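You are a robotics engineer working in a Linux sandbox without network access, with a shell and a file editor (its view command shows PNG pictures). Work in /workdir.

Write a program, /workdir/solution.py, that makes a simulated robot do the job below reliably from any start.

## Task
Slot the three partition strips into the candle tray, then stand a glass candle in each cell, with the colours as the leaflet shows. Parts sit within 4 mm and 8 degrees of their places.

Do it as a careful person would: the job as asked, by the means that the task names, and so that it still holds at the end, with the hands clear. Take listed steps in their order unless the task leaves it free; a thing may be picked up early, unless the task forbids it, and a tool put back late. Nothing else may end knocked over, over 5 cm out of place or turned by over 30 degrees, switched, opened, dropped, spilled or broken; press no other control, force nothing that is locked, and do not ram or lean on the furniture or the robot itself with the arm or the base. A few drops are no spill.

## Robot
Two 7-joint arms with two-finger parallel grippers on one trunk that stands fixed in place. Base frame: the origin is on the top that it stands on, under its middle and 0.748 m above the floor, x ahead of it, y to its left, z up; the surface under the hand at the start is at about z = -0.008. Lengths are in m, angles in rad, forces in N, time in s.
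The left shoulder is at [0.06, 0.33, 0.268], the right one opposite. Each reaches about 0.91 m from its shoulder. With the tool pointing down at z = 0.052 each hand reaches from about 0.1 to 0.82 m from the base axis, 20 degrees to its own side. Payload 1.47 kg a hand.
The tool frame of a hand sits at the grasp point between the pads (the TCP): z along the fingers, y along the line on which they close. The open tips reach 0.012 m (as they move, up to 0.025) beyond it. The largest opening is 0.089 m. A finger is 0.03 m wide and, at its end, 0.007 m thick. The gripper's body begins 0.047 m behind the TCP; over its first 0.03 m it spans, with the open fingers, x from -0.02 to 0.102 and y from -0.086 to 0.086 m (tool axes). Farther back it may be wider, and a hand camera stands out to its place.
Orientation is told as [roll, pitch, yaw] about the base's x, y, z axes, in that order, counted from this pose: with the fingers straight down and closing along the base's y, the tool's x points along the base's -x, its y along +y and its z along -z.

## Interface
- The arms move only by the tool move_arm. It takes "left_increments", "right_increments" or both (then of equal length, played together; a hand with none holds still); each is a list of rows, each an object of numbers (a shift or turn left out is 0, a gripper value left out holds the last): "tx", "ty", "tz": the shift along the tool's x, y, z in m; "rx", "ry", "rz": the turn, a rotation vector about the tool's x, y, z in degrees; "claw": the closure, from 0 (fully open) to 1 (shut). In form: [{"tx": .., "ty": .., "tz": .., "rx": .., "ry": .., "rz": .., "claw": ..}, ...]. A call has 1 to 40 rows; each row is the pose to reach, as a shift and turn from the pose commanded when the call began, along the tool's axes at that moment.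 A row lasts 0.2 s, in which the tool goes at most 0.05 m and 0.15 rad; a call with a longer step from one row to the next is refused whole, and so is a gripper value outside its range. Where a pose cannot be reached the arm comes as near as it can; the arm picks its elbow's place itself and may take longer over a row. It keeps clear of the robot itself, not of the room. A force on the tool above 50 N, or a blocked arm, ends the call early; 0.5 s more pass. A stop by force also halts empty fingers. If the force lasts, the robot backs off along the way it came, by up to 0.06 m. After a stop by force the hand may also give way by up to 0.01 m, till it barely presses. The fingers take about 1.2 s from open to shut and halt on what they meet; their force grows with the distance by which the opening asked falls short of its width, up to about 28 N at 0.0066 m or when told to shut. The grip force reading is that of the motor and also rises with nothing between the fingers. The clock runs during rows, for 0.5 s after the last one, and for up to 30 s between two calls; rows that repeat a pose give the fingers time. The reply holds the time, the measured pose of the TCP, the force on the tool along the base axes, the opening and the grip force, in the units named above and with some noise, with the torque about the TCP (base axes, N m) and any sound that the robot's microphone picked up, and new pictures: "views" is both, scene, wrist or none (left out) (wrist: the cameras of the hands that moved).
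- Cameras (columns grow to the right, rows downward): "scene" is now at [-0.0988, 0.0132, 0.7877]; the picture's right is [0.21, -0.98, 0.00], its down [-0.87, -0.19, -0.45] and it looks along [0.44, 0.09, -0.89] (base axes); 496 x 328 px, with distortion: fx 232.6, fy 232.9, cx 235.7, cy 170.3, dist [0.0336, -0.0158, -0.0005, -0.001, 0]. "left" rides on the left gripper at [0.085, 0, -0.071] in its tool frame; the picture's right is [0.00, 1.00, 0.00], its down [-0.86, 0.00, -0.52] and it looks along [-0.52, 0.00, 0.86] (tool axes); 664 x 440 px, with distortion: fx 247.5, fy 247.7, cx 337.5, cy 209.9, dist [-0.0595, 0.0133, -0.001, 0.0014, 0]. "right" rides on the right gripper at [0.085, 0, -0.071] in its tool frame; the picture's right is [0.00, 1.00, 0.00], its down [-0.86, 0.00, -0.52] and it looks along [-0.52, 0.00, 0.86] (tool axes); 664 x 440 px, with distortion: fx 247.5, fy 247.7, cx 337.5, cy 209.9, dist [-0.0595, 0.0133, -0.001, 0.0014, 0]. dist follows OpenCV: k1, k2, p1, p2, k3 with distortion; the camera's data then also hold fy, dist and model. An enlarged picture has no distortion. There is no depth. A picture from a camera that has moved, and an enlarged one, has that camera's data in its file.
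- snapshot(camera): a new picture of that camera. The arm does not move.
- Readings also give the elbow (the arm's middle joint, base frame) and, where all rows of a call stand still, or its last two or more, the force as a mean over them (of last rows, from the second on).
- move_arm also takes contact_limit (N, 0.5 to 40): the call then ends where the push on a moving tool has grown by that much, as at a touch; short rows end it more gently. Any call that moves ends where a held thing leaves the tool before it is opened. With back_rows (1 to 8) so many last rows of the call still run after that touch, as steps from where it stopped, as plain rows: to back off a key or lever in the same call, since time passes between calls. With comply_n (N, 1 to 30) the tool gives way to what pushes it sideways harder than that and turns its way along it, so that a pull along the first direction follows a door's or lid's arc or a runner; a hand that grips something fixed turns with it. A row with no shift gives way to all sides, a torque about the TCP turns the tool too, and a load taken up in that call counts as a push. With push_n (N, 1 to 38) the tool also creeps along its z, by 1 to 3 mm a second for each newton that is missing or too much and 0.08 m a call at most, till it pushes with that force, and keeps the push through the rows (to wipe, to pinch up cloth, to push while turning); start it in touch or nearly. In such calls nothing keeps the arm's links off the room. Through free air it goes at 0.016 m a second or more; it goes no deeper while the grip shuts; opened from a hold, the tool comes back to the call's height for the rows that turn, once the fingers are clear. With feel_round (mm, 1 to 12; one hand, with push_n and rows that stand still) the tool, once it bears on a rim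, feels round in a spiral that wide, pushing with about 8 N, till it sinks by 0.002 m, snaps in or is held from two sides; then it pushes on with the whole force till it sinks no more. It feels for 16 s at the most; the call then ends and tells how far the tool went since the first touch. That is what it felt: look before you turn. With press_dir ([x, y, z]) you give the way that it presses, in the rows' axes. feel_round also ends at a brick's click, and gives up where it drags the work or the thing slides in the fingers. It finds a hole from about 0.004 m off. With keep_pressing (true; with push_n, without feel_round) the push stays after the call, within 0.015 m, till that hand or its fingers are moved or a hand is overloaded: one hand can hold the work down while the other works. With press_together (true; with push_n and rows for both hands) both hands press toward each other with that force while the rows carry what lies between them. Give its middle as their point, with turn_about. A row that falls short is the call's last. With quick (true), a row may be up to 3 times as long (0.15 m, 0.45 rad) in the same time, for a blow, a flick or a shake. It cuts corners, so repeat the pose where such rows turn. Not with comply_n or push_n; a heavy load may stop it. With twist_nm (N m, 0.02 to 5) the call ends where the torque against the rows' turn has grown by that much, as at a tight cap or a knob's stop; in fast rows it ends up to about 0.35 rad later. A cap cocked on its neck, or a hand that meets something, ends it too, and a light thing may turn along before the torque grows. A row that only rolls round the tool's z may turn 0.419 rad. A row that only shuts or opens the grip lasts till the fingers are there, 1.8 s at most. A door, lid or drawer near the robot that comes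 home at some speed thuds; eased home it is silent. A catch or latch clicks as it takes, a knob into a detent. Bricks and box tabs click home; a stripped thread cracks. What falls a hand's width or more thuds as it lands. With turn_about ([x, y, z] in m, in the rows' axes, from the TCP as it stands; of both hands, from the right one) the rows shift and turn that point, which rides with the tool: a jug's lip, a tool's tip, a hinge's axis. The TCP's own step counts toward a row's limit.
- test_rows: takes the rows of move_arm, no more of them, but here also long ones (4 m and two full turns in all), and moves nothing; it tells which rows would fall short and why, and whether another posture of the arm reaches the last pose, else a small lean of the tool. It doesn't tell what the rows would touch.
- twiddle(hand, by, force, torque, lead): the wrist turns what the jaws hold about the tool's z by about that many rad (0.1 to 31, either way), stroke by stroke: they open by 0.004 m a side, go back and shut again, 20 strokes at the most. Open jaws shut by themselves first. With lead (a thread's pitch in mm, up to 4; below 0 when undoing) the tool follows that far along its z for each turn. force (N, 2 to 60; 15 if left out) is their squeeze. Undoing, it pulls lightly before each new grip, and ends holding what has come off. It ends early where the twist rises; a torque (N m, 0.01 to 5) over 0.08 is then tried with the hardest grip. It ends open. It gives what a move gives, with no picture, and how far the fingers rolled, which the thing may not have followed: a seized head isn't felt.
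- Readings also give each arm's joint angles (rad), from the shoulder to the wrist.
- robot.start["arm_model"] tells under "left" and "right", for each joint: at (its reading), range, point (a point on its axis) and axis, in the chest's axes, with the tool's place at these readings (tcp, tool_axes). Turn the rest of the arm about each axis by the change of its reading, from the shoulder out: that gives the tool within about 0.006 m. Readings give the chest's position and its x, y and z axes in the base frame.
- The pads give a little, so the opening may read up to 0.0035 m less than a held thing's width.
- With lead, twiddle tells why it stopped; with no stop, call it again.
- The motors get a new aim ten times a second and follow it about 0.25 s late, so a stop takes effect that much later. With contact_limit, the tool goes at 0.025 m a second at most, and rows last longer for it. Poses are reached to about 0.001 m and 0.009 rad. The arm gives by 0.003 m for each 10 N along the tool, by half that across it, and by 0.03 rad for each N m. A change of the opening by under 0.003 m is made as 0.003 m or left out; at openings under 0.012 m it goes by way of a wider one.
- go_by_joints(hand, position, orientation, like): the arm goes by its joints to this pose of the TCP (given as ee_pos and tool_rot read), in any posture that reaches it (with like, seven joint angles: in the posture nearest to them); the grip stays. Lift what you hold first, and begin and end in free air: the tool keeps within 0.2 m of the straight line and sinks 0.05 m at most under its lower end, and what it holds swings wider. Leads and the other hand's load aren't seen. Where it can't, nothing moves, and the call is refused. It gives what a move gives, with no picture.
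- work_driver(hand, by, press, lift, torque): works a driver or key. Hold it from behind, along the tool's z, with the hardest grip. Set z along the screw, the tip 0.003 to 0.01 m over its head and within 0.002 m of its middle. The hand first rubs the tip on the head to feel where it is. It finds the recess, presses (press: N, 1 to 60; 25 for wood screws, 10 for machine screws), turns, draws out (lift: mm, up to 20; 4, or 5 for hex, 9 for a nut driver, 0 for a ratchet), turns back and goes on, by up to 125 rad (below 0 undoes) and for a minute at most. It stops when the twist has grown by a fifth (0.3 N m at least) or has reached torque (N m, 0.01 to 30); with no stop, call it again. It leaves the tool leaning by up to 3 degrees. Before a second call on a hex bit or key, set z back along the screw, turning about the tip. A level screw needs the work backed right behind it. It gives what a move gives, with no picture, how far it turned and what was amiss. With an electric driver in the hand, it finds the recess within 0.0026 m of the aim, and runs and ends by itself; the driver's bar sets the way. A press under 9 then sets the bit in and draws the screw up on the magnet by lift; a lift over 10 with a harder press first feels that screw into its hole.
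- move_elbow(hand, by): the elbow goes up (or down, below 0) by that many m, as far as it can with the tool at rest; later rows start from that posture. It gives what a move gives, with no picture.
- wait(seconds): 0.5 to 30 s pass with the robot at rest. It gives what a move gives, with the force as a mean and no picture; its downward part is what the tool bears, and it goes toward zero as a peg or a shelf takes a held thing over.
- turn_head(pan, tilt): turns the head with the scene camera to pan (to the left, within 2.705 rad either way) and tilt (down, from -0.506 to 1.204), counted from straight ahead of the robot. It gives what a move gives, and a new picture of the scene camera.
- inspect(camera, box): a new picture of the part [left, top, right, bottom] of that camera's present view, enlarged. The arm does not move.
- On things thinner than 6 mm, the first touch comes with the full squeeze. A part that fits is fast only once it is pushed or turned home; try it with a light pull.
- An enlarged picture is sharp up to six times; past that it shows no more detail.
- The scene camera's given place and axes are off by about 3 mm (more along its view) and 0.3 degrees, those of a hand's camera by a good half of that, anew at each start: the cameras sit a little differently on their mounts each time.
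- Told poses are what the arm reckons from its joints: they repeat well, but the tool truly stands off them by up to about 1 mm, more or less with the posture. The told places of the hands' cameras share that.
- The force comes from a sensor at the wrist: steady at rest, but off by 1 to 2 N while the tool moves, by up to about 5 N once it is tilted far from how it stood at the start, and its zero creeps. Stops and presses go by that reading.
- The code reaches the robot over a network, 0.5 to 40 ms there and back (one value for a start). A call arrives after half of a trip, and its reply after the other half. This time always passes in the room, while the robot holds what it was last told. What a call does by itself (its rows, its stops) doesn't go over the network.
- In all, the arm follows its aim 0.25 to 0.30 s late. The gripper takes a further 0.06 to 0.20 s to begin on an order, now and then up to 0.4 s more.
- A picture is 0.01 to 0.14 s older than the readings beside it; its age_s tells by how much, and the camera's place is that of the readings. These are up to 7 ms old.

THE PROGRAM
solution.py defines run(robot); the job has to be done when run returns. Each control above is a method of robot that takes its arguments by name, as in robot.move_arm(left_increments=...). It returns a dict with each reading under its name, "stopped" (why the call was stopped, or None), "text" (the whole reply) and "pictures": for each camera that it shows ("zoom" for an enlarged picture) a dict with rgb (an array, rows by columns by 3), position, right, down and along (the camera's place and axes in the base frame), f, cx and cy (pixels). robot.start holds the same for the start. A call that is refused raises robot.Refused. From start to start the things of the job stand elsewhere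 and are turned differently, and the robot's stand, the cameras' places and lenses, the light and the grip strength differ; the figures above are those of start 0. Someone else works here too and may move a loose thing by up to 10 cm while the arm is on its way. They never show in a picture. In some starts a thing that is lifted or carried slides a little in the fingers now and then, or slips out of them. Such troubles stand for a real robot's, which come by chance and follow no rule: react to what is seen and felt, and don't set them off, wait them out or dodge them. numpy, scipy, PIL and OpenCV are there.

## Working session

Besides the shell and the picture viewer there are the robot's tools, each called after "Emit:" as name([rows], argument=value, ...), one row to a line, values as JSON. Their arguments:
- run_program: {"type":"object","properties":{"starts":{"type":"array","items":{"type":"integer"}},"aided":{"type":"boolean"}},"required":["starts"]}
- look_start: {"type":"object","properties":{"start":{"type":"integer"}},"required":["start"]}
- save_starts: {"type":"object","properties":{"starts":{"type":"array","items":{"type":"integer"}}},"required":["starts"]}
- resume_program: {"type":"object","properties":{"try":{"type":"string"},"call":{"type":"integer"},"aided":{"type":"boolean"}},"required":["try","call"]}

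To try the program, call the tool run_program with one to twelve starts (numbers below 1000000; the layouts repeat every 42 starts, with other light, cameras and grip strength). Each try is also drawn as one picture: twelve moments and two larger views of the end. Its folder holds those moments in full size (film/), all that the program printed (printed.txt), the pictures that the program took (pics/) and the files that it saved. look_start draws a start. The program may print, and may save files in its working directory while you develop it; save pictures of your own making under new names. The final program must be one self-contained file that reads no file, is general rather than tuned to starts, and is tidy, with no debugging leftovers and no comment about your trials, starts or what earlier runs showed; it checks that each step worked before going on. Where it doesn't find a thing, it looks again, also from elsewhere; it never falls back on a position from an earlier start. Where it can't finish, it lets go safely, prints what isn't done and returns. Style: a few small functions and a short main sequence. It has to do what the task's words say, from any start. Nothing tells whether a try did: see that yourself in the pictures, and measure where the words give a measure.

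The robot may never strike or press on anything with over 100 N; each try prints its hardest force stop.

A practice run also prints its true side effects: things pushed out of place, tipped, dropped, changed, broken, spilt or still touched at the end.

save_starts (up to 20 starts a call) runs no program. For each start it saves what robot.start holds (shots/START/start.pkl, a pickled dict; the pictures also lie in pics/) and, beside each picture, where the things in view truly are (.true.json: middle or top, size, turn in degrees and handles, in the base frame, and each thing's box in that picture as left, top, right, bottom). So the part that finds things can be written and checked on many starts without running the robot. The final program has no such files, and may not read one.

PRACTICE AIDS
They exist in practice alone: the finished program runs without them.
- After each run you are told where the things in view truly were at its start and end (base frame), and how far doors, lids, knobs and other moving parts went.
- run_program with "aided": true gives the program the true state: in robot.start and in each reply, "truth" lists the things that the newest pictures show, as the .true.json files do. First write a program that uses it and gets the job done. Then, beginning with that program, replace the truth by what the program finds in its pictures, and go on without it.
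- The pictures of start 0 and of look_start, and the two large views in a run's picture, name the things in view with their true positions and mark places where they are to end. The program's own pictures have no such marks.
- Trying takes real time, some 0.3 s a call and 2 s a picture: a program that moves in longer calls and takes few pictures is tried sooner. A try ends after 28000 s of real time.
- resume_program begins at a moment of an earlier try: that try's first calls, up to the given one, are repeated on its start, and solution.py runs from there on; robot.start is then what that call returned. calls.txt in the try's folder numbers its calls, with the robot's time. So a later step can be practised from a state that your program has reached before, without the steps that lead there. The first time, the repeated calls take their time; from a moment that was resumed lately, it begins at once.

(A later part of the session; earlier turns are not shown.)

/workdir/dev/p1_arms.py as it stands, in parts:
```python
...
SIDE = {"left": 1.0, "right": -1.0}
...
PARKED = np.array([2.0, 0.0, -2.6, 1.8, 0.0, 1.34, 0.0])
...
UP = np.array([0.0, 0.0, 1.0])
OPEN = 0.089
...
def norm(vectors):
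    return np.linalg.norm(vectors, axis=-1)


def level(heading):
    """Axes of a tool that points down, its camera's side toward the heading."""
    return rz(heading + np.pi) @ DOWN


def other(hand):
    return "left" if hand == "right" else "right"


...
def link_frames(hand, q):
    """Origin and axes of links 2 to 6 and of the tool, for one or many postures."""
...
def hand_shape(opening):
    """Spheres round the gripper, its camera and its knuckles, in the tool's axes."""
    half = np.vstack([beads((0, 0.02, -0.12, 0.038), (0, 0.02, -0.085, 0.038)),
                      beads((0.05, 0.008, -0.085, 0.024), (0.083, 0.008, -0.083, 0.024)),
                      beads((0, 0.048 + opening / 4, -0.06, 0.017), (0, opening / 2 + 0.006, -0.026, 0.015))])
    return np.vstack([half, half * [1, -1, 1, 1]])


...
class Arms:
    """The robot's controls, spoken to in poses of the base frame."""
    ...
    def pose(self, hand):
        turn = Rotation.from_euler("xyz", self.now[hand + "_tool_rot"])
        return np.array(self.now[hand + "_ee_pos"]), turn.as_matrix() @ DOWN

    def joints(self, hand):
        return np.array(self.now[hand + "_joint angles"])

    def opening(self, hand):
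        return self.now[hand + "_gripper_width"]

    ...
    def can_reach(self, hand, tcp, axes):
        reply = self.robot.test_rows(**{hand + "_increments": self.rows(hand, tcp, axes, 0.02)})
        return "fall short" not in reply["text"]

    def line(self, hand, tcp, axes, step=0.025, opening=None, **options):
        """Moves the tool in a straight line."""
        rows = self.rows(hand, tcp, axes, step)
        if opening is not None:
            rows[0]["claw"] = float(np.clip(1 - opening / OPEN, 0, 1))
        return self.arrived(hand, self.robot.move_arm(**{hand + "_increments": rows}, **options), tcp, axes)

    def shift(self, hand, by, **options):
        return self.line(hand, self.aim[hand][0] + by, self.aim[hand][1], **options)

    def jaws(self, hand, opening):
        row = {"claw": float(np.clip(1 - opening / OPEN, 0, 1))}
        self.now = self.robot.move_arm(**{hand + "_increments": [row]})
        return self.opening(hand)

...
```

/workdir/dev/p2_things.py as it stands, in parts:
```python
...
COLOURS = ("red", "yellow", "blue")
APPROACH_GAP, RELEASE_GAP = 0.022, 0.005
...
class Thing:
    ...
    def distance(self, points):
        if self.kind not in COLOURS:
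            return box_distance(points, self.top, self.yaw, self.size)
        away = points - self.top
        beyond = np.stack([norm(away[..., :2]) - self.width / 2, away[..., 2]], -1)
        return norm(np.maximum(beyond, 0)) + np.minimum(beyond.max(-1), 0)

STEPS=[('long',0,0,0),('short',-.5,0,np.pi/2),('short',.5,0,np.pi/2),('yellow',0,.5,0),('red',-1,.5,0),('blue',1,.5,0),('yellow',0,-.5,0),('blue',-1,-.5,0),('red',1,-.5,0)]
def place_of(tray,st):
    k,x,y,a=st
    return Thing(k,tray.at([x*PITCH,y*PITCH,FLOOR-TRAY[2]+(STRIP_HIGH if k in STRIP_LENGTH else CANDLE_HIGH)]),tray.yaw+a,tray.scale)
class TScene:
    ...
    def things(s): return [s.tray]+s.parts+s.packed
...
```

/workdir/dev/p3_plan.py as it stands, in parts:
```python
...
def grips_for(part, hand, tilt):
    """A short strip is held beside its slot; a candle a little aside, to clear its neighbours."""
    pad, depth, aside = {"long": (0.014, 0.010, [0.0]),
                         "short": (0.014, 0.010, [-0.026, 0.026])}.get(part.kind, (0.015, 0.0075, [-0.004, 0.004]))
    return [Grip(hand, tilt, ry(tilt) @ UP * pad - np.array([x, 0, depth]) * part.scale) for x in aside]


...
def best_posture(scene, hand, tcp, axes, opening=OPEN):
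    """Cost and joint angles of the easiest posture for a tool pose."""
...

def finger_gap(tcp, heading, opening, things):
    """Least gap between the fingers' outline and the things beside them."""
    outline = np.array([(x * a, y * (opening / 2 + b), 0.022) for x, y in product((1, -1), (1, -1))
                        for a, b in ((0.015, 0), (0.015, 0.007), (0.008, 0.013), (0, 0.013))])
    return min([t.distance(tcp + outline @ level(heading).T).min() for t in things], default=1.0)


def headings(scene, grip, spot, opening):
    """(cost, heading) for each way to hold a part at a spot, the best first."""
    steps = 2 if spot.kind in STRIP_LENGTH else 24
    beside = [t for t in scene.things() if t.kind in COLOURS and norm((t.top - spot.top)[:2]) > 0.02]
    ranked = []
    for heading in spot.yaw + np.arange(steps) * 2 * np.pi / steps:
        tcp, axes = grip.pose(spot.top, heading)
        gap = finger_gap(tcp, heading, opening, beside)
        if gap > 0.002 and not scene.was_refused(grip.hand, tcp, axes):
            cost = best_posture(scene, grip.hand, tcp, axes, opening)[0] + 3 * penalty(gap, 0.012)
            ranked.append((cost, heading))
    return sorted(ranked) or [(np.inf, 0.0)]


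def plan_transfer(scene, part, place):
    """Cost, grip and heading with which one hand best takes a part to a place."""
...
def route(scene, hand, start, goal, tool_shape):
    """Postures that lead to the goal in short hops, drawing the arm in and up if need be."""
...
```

```bash
cd /workdir; python3 - <<'E'
import re
s=open('dev/p3_plan.py').read()
a=s.index('def finger_gap'); b=s.index('def headings')
s=s[:a]+'''def finger_gap(tcp, axes, opening, things):
    """Least gap between the ends of the fingers and the things beside them."""
    corners = ((0.015, 0, 0.022), (0.015, 0.007, 0.022), (0.015, 0.007, 0.01), (0.008, 0.013, 0.014), (0, 0.013, 0.014))
    outline = np.array([(i * x, j * (opening / 2 + y), z) for i, j in product((1, -1), (1, -1)) for x, y, z in corners])
    return min([t.distance(tcp + outline @ axes.T).min() for t in things], default=1.0)


'''+s[b:]
s=s.replace("finger_gap(tcp, heading, opening, beside)","finger_gap(tcp, axes, opening, beside)").replace("[-0.004, 0.004]","[-0.005, 0.005]")
open('dev/p3_plan.py','w').write(s)
E
cat > dev/aided.py <<'E'
import pickle,time
def run(robot):
    A=Arms(robot); rec=[]; t0=time.time()
    def show(h,tag):
        r=A.now
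        ex=[l for l in r['text'].split('\n') if not l.startswith(('left_','right_','clock','chest','head','left joints allow','right joints allow'))]
        print('  ',tag,r['clock'],h[0],*[r[h+k] for k in ['_ee_pos','_contact_force','_gripper_width']],r['stopped'] or '',ex or '')
    def snap(h,tag,r=None):
        r=r or robot.snapshot(camera=h)
        rec.append(dict(tag=tag,hand=h,pic=r['pictures'][h],truth=r['truth'],now={k:v for k,v in A.now.items() if k not in('pictures','truth','text','arm_model')},keys=list(r)))
        return r['truth']
    def upd(T,th):
        name={'tray':'candle tray','long':'long partition strip','short':'short partition strip'}.get(th.kind,'glass candle')
        others=[o for o in sc.things() if o is not th]
        c=[t for t in T if t['name']==name and (th.kind=='tray' or all(norm(o.top[:2]-t['centre'][:2])>0.01 for o in others))]
        if not c: print('   not seen',th.kind); return 0
        t=min(c,key=lambda t:norm(th.top[:2]-t['centre'][:2])); d=norm(th.top[:2]-t['centre'][:2])
        if d>0.002: print('   MOVED',th.kind,round(d,4),t,A.now['clock'])
        th.top=np.array([*t['centre'][:2],t['foot_top_z'][1]])
        if th.kind not in COLOURS: th.yaw=np.radians(t['yaw'])
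        return d
    def inhand(T,h,hd,tag):
        p=A.pose(h)[0]; c=[t for t in T if t['name'].endswith(('strip','candle'))]
        t=min(c,key=lambda t:norm(p-t['centre']-[0,0,.03])); print('      held',tag,((t['centre']-p)@level(hd)).round(4),t['tilt'],t['foot_top_z'])
    def goq(h,q,pose=None,shape=None):
        shape=hand_shape(OPEN) if shape is None else shape
        way=route(sc,h,A.joints(h),q,shape)
        def hop(q,pose,depth):
            if A.hop(h,q,pose): return True
            show(h,'HOP FAIL %s -> %s'%(A.joints(h),q.round(2)))
            return depth<2 and not A.now['stopped'] and hop((A.joints(h)+q)/2,None,depth+1) and hop(q,pose,depth+1)
        return all(hop(w,pose if i==len(way)-1 else None,0) for i,w in enumerate(way))
    def park(h):
        if norm(A.pose(h)[0]-link_frames(h,PARKED)[-1][0])>0.01: goq(h,PARKED)
    def goto(h,tcp,axes,opening=OPEN,shape=None):
        park(other(h))
        c,q=best_posture(sc,h,tcp,axes,opening)
        return q is not None and goq(h,q,(tcp,axes),shape)
    sc=TScene(robot.start['truth']); T={}
    for h in SIDE: snap(h,'start',robot.start)
    try:
        for h in SIDE: park(h)
        A.now=robot.turn_head(pan=0,tilt=1.15); snap('scene','scene',A.now)
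        for h in SIDE:
            for x,y in [(0.2,0.62),(0.33,0.4),(0.27,0.02)]:
                goto(h,np.array([x,y*SIDE[h],0.3]),level(SIDE[h]*np.pi/2)); snap(h,'survey')
        for r in rec[2:]:
            for t in r['truth']: T[t['name'],tuple(t['centre'])]=t
        sc=TScene([T[k] for k in sorted(T)])
        for n,st in enumerate(STEPS):
          for attempt in range(3):
            pl=place_of(sc.tray,st); part=[p for p in sc.parts if p.kind==pl.kind][0]
            cost,g,hd=plan_transfer(sc,part,pl); h=g.hand
            print(n,part.kind,h,g.tilt,g.offset.round(4),round(cost,2),'real %.0f'%(time.time()-t0))
            tcp,axes=g.pose(part.top,hd)
            if not(goto(h,tcp+UP*0.11,axes,part.width+APPROACH_GAP)): sc.refused.append((h,tcp,axes)); print('NOGO'); continue
            if upd(snap(h,f'{n} pickhover'),part)>0.003: continue
            A.jaws(h,part.width+APPROACH_GAP)
            if not A.can_reach(h,tcp,axes): sc.refused.append((h,tcp,axes)); print('NOREACH'); continue
            A.line(h,tcp+UP*0.035,axes,views='wrist')
            if upd(snap(h,f'{n} picklow',A.now),part)>0.003: A.line(h,tcp+UP*0.11,axes); continue
            A.line(h,tcp,axes,contact_limit=6)
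            A.jaws(h,0); show(h,'grip')
            A.line(h,tcp+UP*0.11,axes,step=0.015,views='wrist'); show(h,'lift'); inhand(snap(h,f'{n} lifted',A.now),h,hd,'lift')
            sc.parts.remove(part)
            for k in range(3):
                pl=place_of(sc.tray,st)
                hd=headings(sc,g,pl,part.width+RELEASE_GAP)[0][1]; tcp,axes=g.pose(pl.top,hd)
                shape=np.vstack([hand_shape(part.width),[0,0,0.055,0.024]])
                if not(goto(h,tcp+UP*0.11,axes,part.width,shape) and A.can_reach(h,tcp,axes)): sc.refused.append((h,tcp,axes)); print('NOGO2'); continue
                Tt=snap(h,f'{n} placehover'); inhand(Tt,h,hd,'hover')
                if upd(Tt,sc.tray)<0.003: break
                sc.packed=[place_of(sc.tray,s) for s in STEPS[:n]]
            if A.opening(h)<part.width*0.5:
                print('LOST'); A.now=robot.wait(seconds=2); show(h,'wait'); A.jaws(h,OPEN); A.shift(h,UP*0.05); print(snap(h,'lost')); return
            pl=place_of(sc.tray,st); tcp,axes=g.pose(pl.top,hd)
            A.line(h,tcp+UP*(0.045 if n==0 else 0.057),axes,views='wrist'); Tt=snap(h,f'{n} placelow',A.now); inhand(Tt,h,hd,'low'); upd(Tt,sc.tray)
            A.line(h,tcp+UP*0.004,axes,step=0.004,contact_limit=8); show(h,'in')
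            A.line(h,tcp-UP*0.006,axes,step=0.001,contact_limit=8 if n<3 else 3,views='wrist'); show(h,'seat %.4f'%(A.pose(h)[0][2]-tcp[2])); inhand(snap(h,f'{n} seated',A.now),h,hd,'seat')
            A.jaws(h,part.width+(0.012 if n<3 else RELEASE_GAP))
            A.shift(h,UP*0.11,views='wrist'); Tt=snap(h,f'{n} after',A.now)
            upd(Tt,sc.tray); pl=place_of(sc.tray,st); t=min([t for t in Tt if t['name']!='candle tray'],key=lambda t:norm(pl.top[:2]-t['centre'][:2])); print('      END',(t['centre'][:2]-pl.top[:2]).round(4),round(t['foot_top_z'][0]-sc.table,4),t['tilt'])
            sc.packed.append(pl); break
        for h in SIDE:
            for x,y in [(0.33,0.4),(0.27,0.02)]:
                goto(h,np.array([x,y*SIDE[h],0.3]),level(SIDE[h]*np.pi/2)); snap(h,'endsurvey')
        park(h)
    finally:
        pickle.dump(rec,open('rec.pkl','wb')); print('real',time.time()-t0); print(' '*1500)
E
cat dev/p1_arms.py dev/p2_things.py dev/p3_plan.py dev/aided.py > solution.py; df -h . | tail -1
```

```text
/dev/vda        252G  1.5G   80G   2% /
```

Emit:
run_program(starts=[0], aided=true)

```text
start 0: the program ran to its end; ended at 344 s after 224 calls; force stops 0; side effects: none; picture: runs/008_start0/film.png
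truly, at the start (base frame, m): candle tray middle [0.363, 0.043, 0.011], turned -18.0 degrees; long partition strip middle [0.284, 0.325, 0.021], turned -85.0 degrees; short partition strip middle [0.204, 0.318, 0.021], turned -85.0 degrees; short partition strip middle [0.244, 0.321, 0.021], turned -85.0 degrees; glass candle middle [0.378, -0.277, 0.026], turned 82.0 degrees; glass candle middle [0.181, 0.16, 0.026], turned -79.0 degrees; glass candle middle [0.291, -0.125, 0.026], turned 12.0 degrees; glass candle middle [0.288, -0.222, 0.026], turned 142.0 degrees; glass candle middle [0.485, -0.166, 0.026], turned 146.0 degrees; glass candle middle [0.193, -0.024, 0.026], turned 144.0 degrees; leaflet middle [0.603, 0.168, 0.128], turned -85.0 degrees; partition strip carton middle [0.75, -0.371, 0.066], turned -81.0 degrees
truly, at the end (base frame, m): candle tray middle [0.362, 0.044, 0.011], turned -17.0 degrees; long partition strip middle [0.361, 0.044, 0.019], turned 163.0 degrees; short partition strip middle [0.335, 0.052, 0.042], turned -108.0 degrees; short partition strip middle [0.388, 0.035, 0.019], turned -107.0 degrees; glass candle middle [0.352, 0.019, 0.03], turned 139.0 degrees; glass candle middle [0.317, 0.087, 0.03], turned -139.0 degrees; glass candle middle [0.406, 0.0, 0.03], turned 25.0 degrees; glass candle middle [0.424, 0.054, 0.03], turned 21.0 degrees; glass candle middle [0.301, 0.036, 0.03], turned 157.0 degrees; glass candle middle [0.369, 0.071, 0.03], turned 139.0 degrees; partition strip carton middle [0.75, -0.371, 0.066], turned -81.0 degrees
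] 0 [0.02, 0.089]
      END [0.0002 0.0023] 0.003 0
8 red left 0.0 [-0.005   0.      0.0075] 1.16 real 294
   grip 297.5 l [0.2924, -0.1298, 0.0678] [0.2, 0.4, 0.4] 0.0479  
   lift 299.9 l [0.292, -0.1301, 0.1774] [0.5, 0.1, -1.7] 0.0479  
      held lift [-0.0054  0.0006  0.0414] 0 [0.101, 0.17]
      held hover [-0.0059  0.0005  0.0417] 0 [0.105, 0.174]
      held low [-0.0056  0.0002  0.0414] 0 [0.052, 0.121]
   in 307.4 l [0.4086, -0.0041, 0.0755] [0.5, 0.4, -1.1] 0.0479  
   seat 0.0002 309.4 l [0.409, -0.0044, 0.0717] [0.5, 0.3, 0.5] 0.0479 stopped in row 8 (left hand): the force on the tool changed by as much as was asked; the commanded pose now lies on the row's line, as far along as the tool got ["stopped in row 8 (left hand): the force on the tool changed by as much as was asked; the commanded pose now lies on the row's line, as far along as the tool got"]
      held seat [-0.0053  0.0006  0.0417] 0 [-0.005, 0.064]
      END [-0.001  -0.0012] 0.003 0
real 355.0241324901581
```

```bash
cd /workdir; P=$(ls -d runs/* | tail -1); ls -la $P; cut -c1-250 $P/printed.txt
```

```text
total 66448
drwxr-xr-x 4 agent agent     4096 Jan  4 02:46 .
drwxr-xr-x 8 agent agent     4096 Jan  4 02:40 ..
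-rw-r--r-- 1 agent agent     4889 Jan  1  1970 calls.txt
drwxr-xr-x 2 agent agent     4096 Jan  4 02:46 film
-rw-r--r-- 1 agent agent  1499775 Jan  1  1970 film.png
drwxr-xr-x 2 agent agent     4096 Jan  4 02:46 pics
-rw-r--r-- 1 agent agent    11147 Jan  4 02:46 printed.txt
-rw-r--r-- 1 agent agent 66475127 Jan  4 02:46 rec.pkl
-rw-r--r-- 1 agent agent    22656 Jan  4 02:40 solution.py
0 long right 0.0 [0.    0.    0.004] 0.2 real 37
   grip 55.5 r [0.2849, 0.3249, 0.0478] [2.0, -0.3, 0.1] 0.0031  
   lift 57.9 r [0.2839, 0.3253, 0.1584] [-0.3, -0.1, 0.2] 0.0028  
      held lift [-0.0002 -0.0009  0.0274] 0 [0.107, 0.155]
      held hover [-0.0014  0.0005  0.0266] 0 [0.105, 0.152]
      held low [-0.001  -0.0001  0.027 ] 0 [0.04, 0.088]
   in 65.9 r [0.363, 0.0431, 0.0496] [-0.4, 0.1, -0.4] 0.0028  
   seat -0.0008 68.8 r [0.3634, 0.0436, 0.0451] [-0.3, -0.4, 0.7] 0.0028 stopped in row 12 (right hand): the force on the tool changed by as much as was asked; the commanded pose now lies on the row's line, as far along as the tool got ["stopped in r
      held seat [-0.0005 -0.0003  0.0261] 0 [-0.005, 0.042]
      END [0.001 0.   ] 0.004 0
1 short right 0.0 [0.026 0.    0.004] 0.18 real 69
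   grip 80.2 r [0.2069, 0.2922, 0.0477] [1.4, 0.1, 0.4] 0.0031  
   lift 82.6 r [0.2058, 0.292, 0.1581] [-0.5, -0.3, 0.0] 0.0028  
      held lift [ 0.0251 -0.0006  0.0271] 0 [0.108, 0.154]
      held hover [ 0.0252 -0.001   0.0261] 0 [0.107, 0.153]
      held low [ 0.025  -0.0005  0.0293] 3 [0.047, 0.099]
   in 89.8 r [0.3274, 0.0279, 0.078] [-0.3, -0.3, 1.1] 0.0028 stopped in row 9 (right hand): the force on the tool changed by as much as was asked; the commanded pose now lies on the row's line, as far along as the tool got ["stopped in row 9 (right 
   seat 0.0321 91.5 r [0.3275, 0.0285, 0.078] [-0.8, -0.5, 2.5] 0.0028 stopped in row 6 (right hand): the force on the tool changed by as much as was asked; the commanded pose now lies on the row's line, as far along as the tool got ["stopped in row 
      held seat [ 0.0256 -0.0004  0.029 ] 4 [0.021, 0.076]
      END [0.0004 0.0004] 0.017 11
2 short right 0.0 [0.026 0.    0.004] 0.11 real 98
   grip 104.2 r [0.247, 0.2945, 0.0479] [2.9, -0.4, 0.1] 0.0031  
   lift 106.6 r [0.2458, 0.2948, 0.1581] [-0.3, -0.1, 0.2] 0.0028  
      held lift [ 0.0263 -0.0005  0.0271] 0 [0.108, 0.154]
      held hover [ 0.0266 -0.0011  0.0266] 0 [0.106, 0.152]
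      held low [ 0.026  -0.0003  0.0266] 0 [0.053, 0.099]
   in 113.6 r [0.3794, 0.0104, 0.0498] [-0.2, -0.2, 0.2] 0.0028  
   seat -0.0006 116.1 r [0.3799, 0.0107, 0.0453] [-0.5, -0.2, 1.1] 0.0028 stopped in row 10 (right hand): the force on the tool changed by as much as was asked; the commanded pose now lies on the row's line, as far along as the tool got ["stopped in 
      held seat [ 0.0263 -0.0011  0.0263] 0 [-0.005, 0.042]
      END [-0.0004 -0.0004] 0.004 0
3 yellow right 0.0 [0.005  0.     0.0075] 0.0 real 128
   grip 128.4 r [0.1902, -0.0285, 0.0674] [0.2, -0.3, 0.8] 0.0479  
   lift 130.8 r [0.1903, -0.0279, 0.1775] [-0.2, -0.4, -1.6] 0.0479  
      held lift [ 0.0056 -0.0001  0.0415] 0 [0.102, 0.17]
      held hover [ 0.0052 -0.0005  0.0423] 0 [0.105, 0.173]
      held low [ 0.0063 -0.0008  0.0416] 0 [0.052, 0.121]
   in 137.4 r [0.3668, 0.0677, 0.0824] [-0.2, -0.3, -0.9] 0.0479 stopped in row 15 (right hand): the force on the tool changed by as much as was asked; the commanded pose now lies on the row's line, as far along as the tool got ["stopped in row 15 (r
   seat 0.0107 138.7 r [0.367, 0.0677, 0.0822] [-0.3, 0.2, -0.4] 0.0479 stopped in row 4 (right hand): the force on the tool changed by as much as was asked; the commanded pose now lies on the row's line, as far along as the tool got ["stopped in row
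      held seat [ 0.0055 -0.0012  0.0422] 2 [0.005, 0.075]
      END [-0.0021  0.0005] 0.004 0
4 red right 0.0 [0.005  0.     0.0075] 0.01 real 156
   grip 151.5 r [0.1795, 0.1548, 0.0675] [-0.1, 0.0, 0.7] 0.0479  
   lift 153.9 r [0.1801, 0.1549, 0.1775] [-0.3, 0.0, -1.5] 0.0479  
      held lift [ 0.0052 -0.0005  0.0415] 0 [0.102, 0.17]
      held hover [ 0.0051 -0.0004  0.0421] 0 [0.105, 0.173]
      held low [ 0.0052 -0.0003  0.0418] 0 [0.051, 0.12]
   in 160.7 r [0.3117, 0.0856, 0.0756] [-0.1, -0.1, -0.8] 0.0479  
   seat 0.0003 162.5 r [0.3118, 0.086, 0.0718] [0.0, -0.6, 0.7] 0.0479 stopped in row 7 (right hand): the force on the tool changed by as much as was asked; the commanded pose now lies on the row's line, as far along as the tool got ["stopped in row 
      held seat [ 0.0055 -0.0008  0.0418] 0 [-0.004, 0.064]
      END [-0.      0.0012] 0.004 0
5 blue left 0.0 [0.005  0.     0.0075] 0.09 real 181
   grip 190.8 l [0.2848, -0.2184, 0.0676] [0.1, 0.1, 0.4] 0.0479  
   lift 193.2 l [0.2848, -0.2186, 0.1778] [0.6, 0.1, -1.4] 0.0479  
      held lift [0.0047 0.0001 0.0418] 0 [0.102, 0.17]
      held hover [ 0.0046 -0.0002  0.0422] 0 [0.105, 0.174]
      held low [ 0.0046 -0.0007  0.0421] 0 [0.052, 0.121]
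   in 202.1 l [0.4279, 0.0558, 0.0754] [0.4, 0.1, -1.5] 0.0479  
   seat 0.0001 204.0 l [0.428, 0.0552, 0.0716] [0.5, 0.5, 0.1] 0.0479 stopped in row 7 (left hand): the force on the tool changed by as much as was asked; the commanded pose now lies on the row's line, as far along as the tool got ["stopped in row 7 
      held seat [ 0.0051 -0.      0.0416] 0 [-0.004, 0.064]
      END [-0.0004  0.0008] 0.004 0
6 yellow right 0.0 [-0.005   0.      0.0075] 0.0 real 221
   grip 228.5 r [0.3821, -0.2756, 0.0674] [0.1, -0.4, 0.6] 0.0484  
   lift 230.9 r [0.383, -0.2759, 0.1778] [-0.2, -0.2, -1.4] 0.0484  
      held lift [-0.0041  0.      0.0418] 0 [0.102, 0.17]
      held hover [-0.0046 -0.0006  0.0423] 0 [0.105, 0.174]
      held low [-0.0041 -0.0006  0.0425] 0 [0.052, 0.121]
   in 238.7 r [0.3548, 0.0233, 0.096] [0.2, 0.4, -0.1] 0.0484 stopped in row 12 (right hand): the force on the tool changed by as much as was asked; the commanded pose now lies on the row's line, as far along as the tool got ["stopped in row 12 (righ
   seat 0.0246 240.0 r [0.3554, 0.0228, 0.0961] [-0.1, 0.7, 0.2] 0.0484 stopped in row 4 (right hand): the force on the tool changed by as much as was asked; the commanded pose now lies on the row's line, as far along as the tool got ["stopped in row
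      held seat [-0.0044 -0.0011  0.0421] 0 [0.02, 0.088]
      END [-0.0014  0.0014] 0.004 0
7 blue right 0.0 [0.005  0.     0.0075] 1.15 real 260
   grip 255.0 r [0.4802, -0.1669, 0.0677] [-0.6, -0.2, 0.4] 0.0479  
   lift 257.4 r [0.48, -0.1677, 0.1779] [-0.3, -0.2, -1.0] 0.0479  
      held lift [ 0.0055 -0.0013  0.0419] 0 [0.102, 0.17]
      held hover [ 0.005  -0.0003  0.0422] 0 [0.105, 0.174]
      held low [ 0.0054 -0.0003  0.042 ] 0 [0.053, 0.121]
   in 267.7 r [0.2968, 0.0334, 0.0968] [-0.1, 0.3, -0.2] 0.0479 stopped in row 11 (right hand): the force on the tool changed by as much as was asked; the commanded pose now lies on the row's line, as far along as the tool got ["stopped in row 11 (ri
   seat 0.0254 268.9 r [0.2966, 0.0332, 0.0969] [-0.1, 0.5, 0.5] 0.0479 stopped in row 4 (right hand): the force on the tool changed by as much as was asked; the commanded pose now lies on the row's line, as far along as the tool got ["stopped in row
      held seat [ 0.0052 -0.0005  0.0419] 0 [0.02, 0.089]
      END [0.0002 0.0023] 0.003 0
8 red left 0.0 [-0.005   0.      0.0075] 1.16 real 294
   grip 297.5 l [0.2924, -0.1298, 0.0678] [0.2, 0.4, 0.4] 0.0479  
   lift 299.9 l [0.292, -0.1301, 0.1774] [0.5, 0.1, -1.7] 0.0479  
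      held lift [-0.0054  0.0006  0.0414] 0 [0.101, 0.17]
      held hover [-0.0059  0.0005  0.0417] 0 [0.105, 0.174]
      held low [-0.0056  0.0002  0.0414] 0 [0.052, 0.121]
   in 307.4 l [0.4086, -0.0041, 0.0755] [0.5, 0.4, -1.1] 0.0479  
   seat 0.0002 309.4 l [0.409, -0.0044, 0.0717] [0.5, 0.3, 0.5] 0.0479 stopped in row 8 (left hand): the force on the tool changed by as much as was asked; the commanded pose now lies on the row's line, as far along as the tool got ["stopped in row 8
      held seat [-0.0053  0.0006  0.0417] 0 [-0.005, 0.064]
      END [-0.001  -0.0012] 0.003 0
real 355.0241324901581
                                                                                                                                                                                                                                                          
```

```bash
cd /workdir; python3 - <<'E'
s=open('dev/aided.py').read()
s=s.replace("r['stopped'] or '',ex or '')","(r['stopped'] or '')[:90],[e for e in ex if e!=r['stopped']] or '')")
s=s.replace("A.jaws(h,0); show(h,'grip')","A.jaws(h,0); show(h,'grip')\n            if n<3: snap(h,f'{n} gripped')")
s=s.replace("inhand(Tt,h,hd,'low'); upd(Tt,sc.tray)","inhand(Tt,h,hd,'low'); upd(Tt,sc.tray)\n            if n<3: r=robot.inspect(camera=h,box=[70,35,606,390]); r['pictures'][h]=r['pictures']['zoom']; snap(h,f'{n} zoom',r)")
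s=s.replace("[(0.33,0.4),(0.27,0.02)]:\n                goto(h,np.array([x,y*SIDE[h],0.3]),level(SIDE[h]*np.pi/2)); snap(h,'endsurvey')","[(0.27,0.02)]:\n                goto(h,np.array([x,y*SIDE[h],0.3]),level(SIDE[h]*np.pi/2)); snap(h,'endsurvey')")
s=s.replace("print(snap(h,'lost')); return","print([t for t in snap(h,'lost') if t['tilt']]); snap('scene','lost'); park(h); print([t for t in snap('scene','lost') if t['tilt']]); return")
s=s.replace("if not(goto(h,tcp+UP*0.11,axes,part.width,shape) and","if A.opening(h)<part.width*0.5: break\n                if not(goto(h,tcp+UP*0.11,axes,part.width,shape) and")
s=s.replace("print(' '*1500)","print(' '*1500+'.')")
open('dev/aided.py','w').write(s)
E
cat dev/p1_arms.py dev/p2_things.py dev/p3_plan.py dev/aided.py > solution.py
```

```text
(no output)
```

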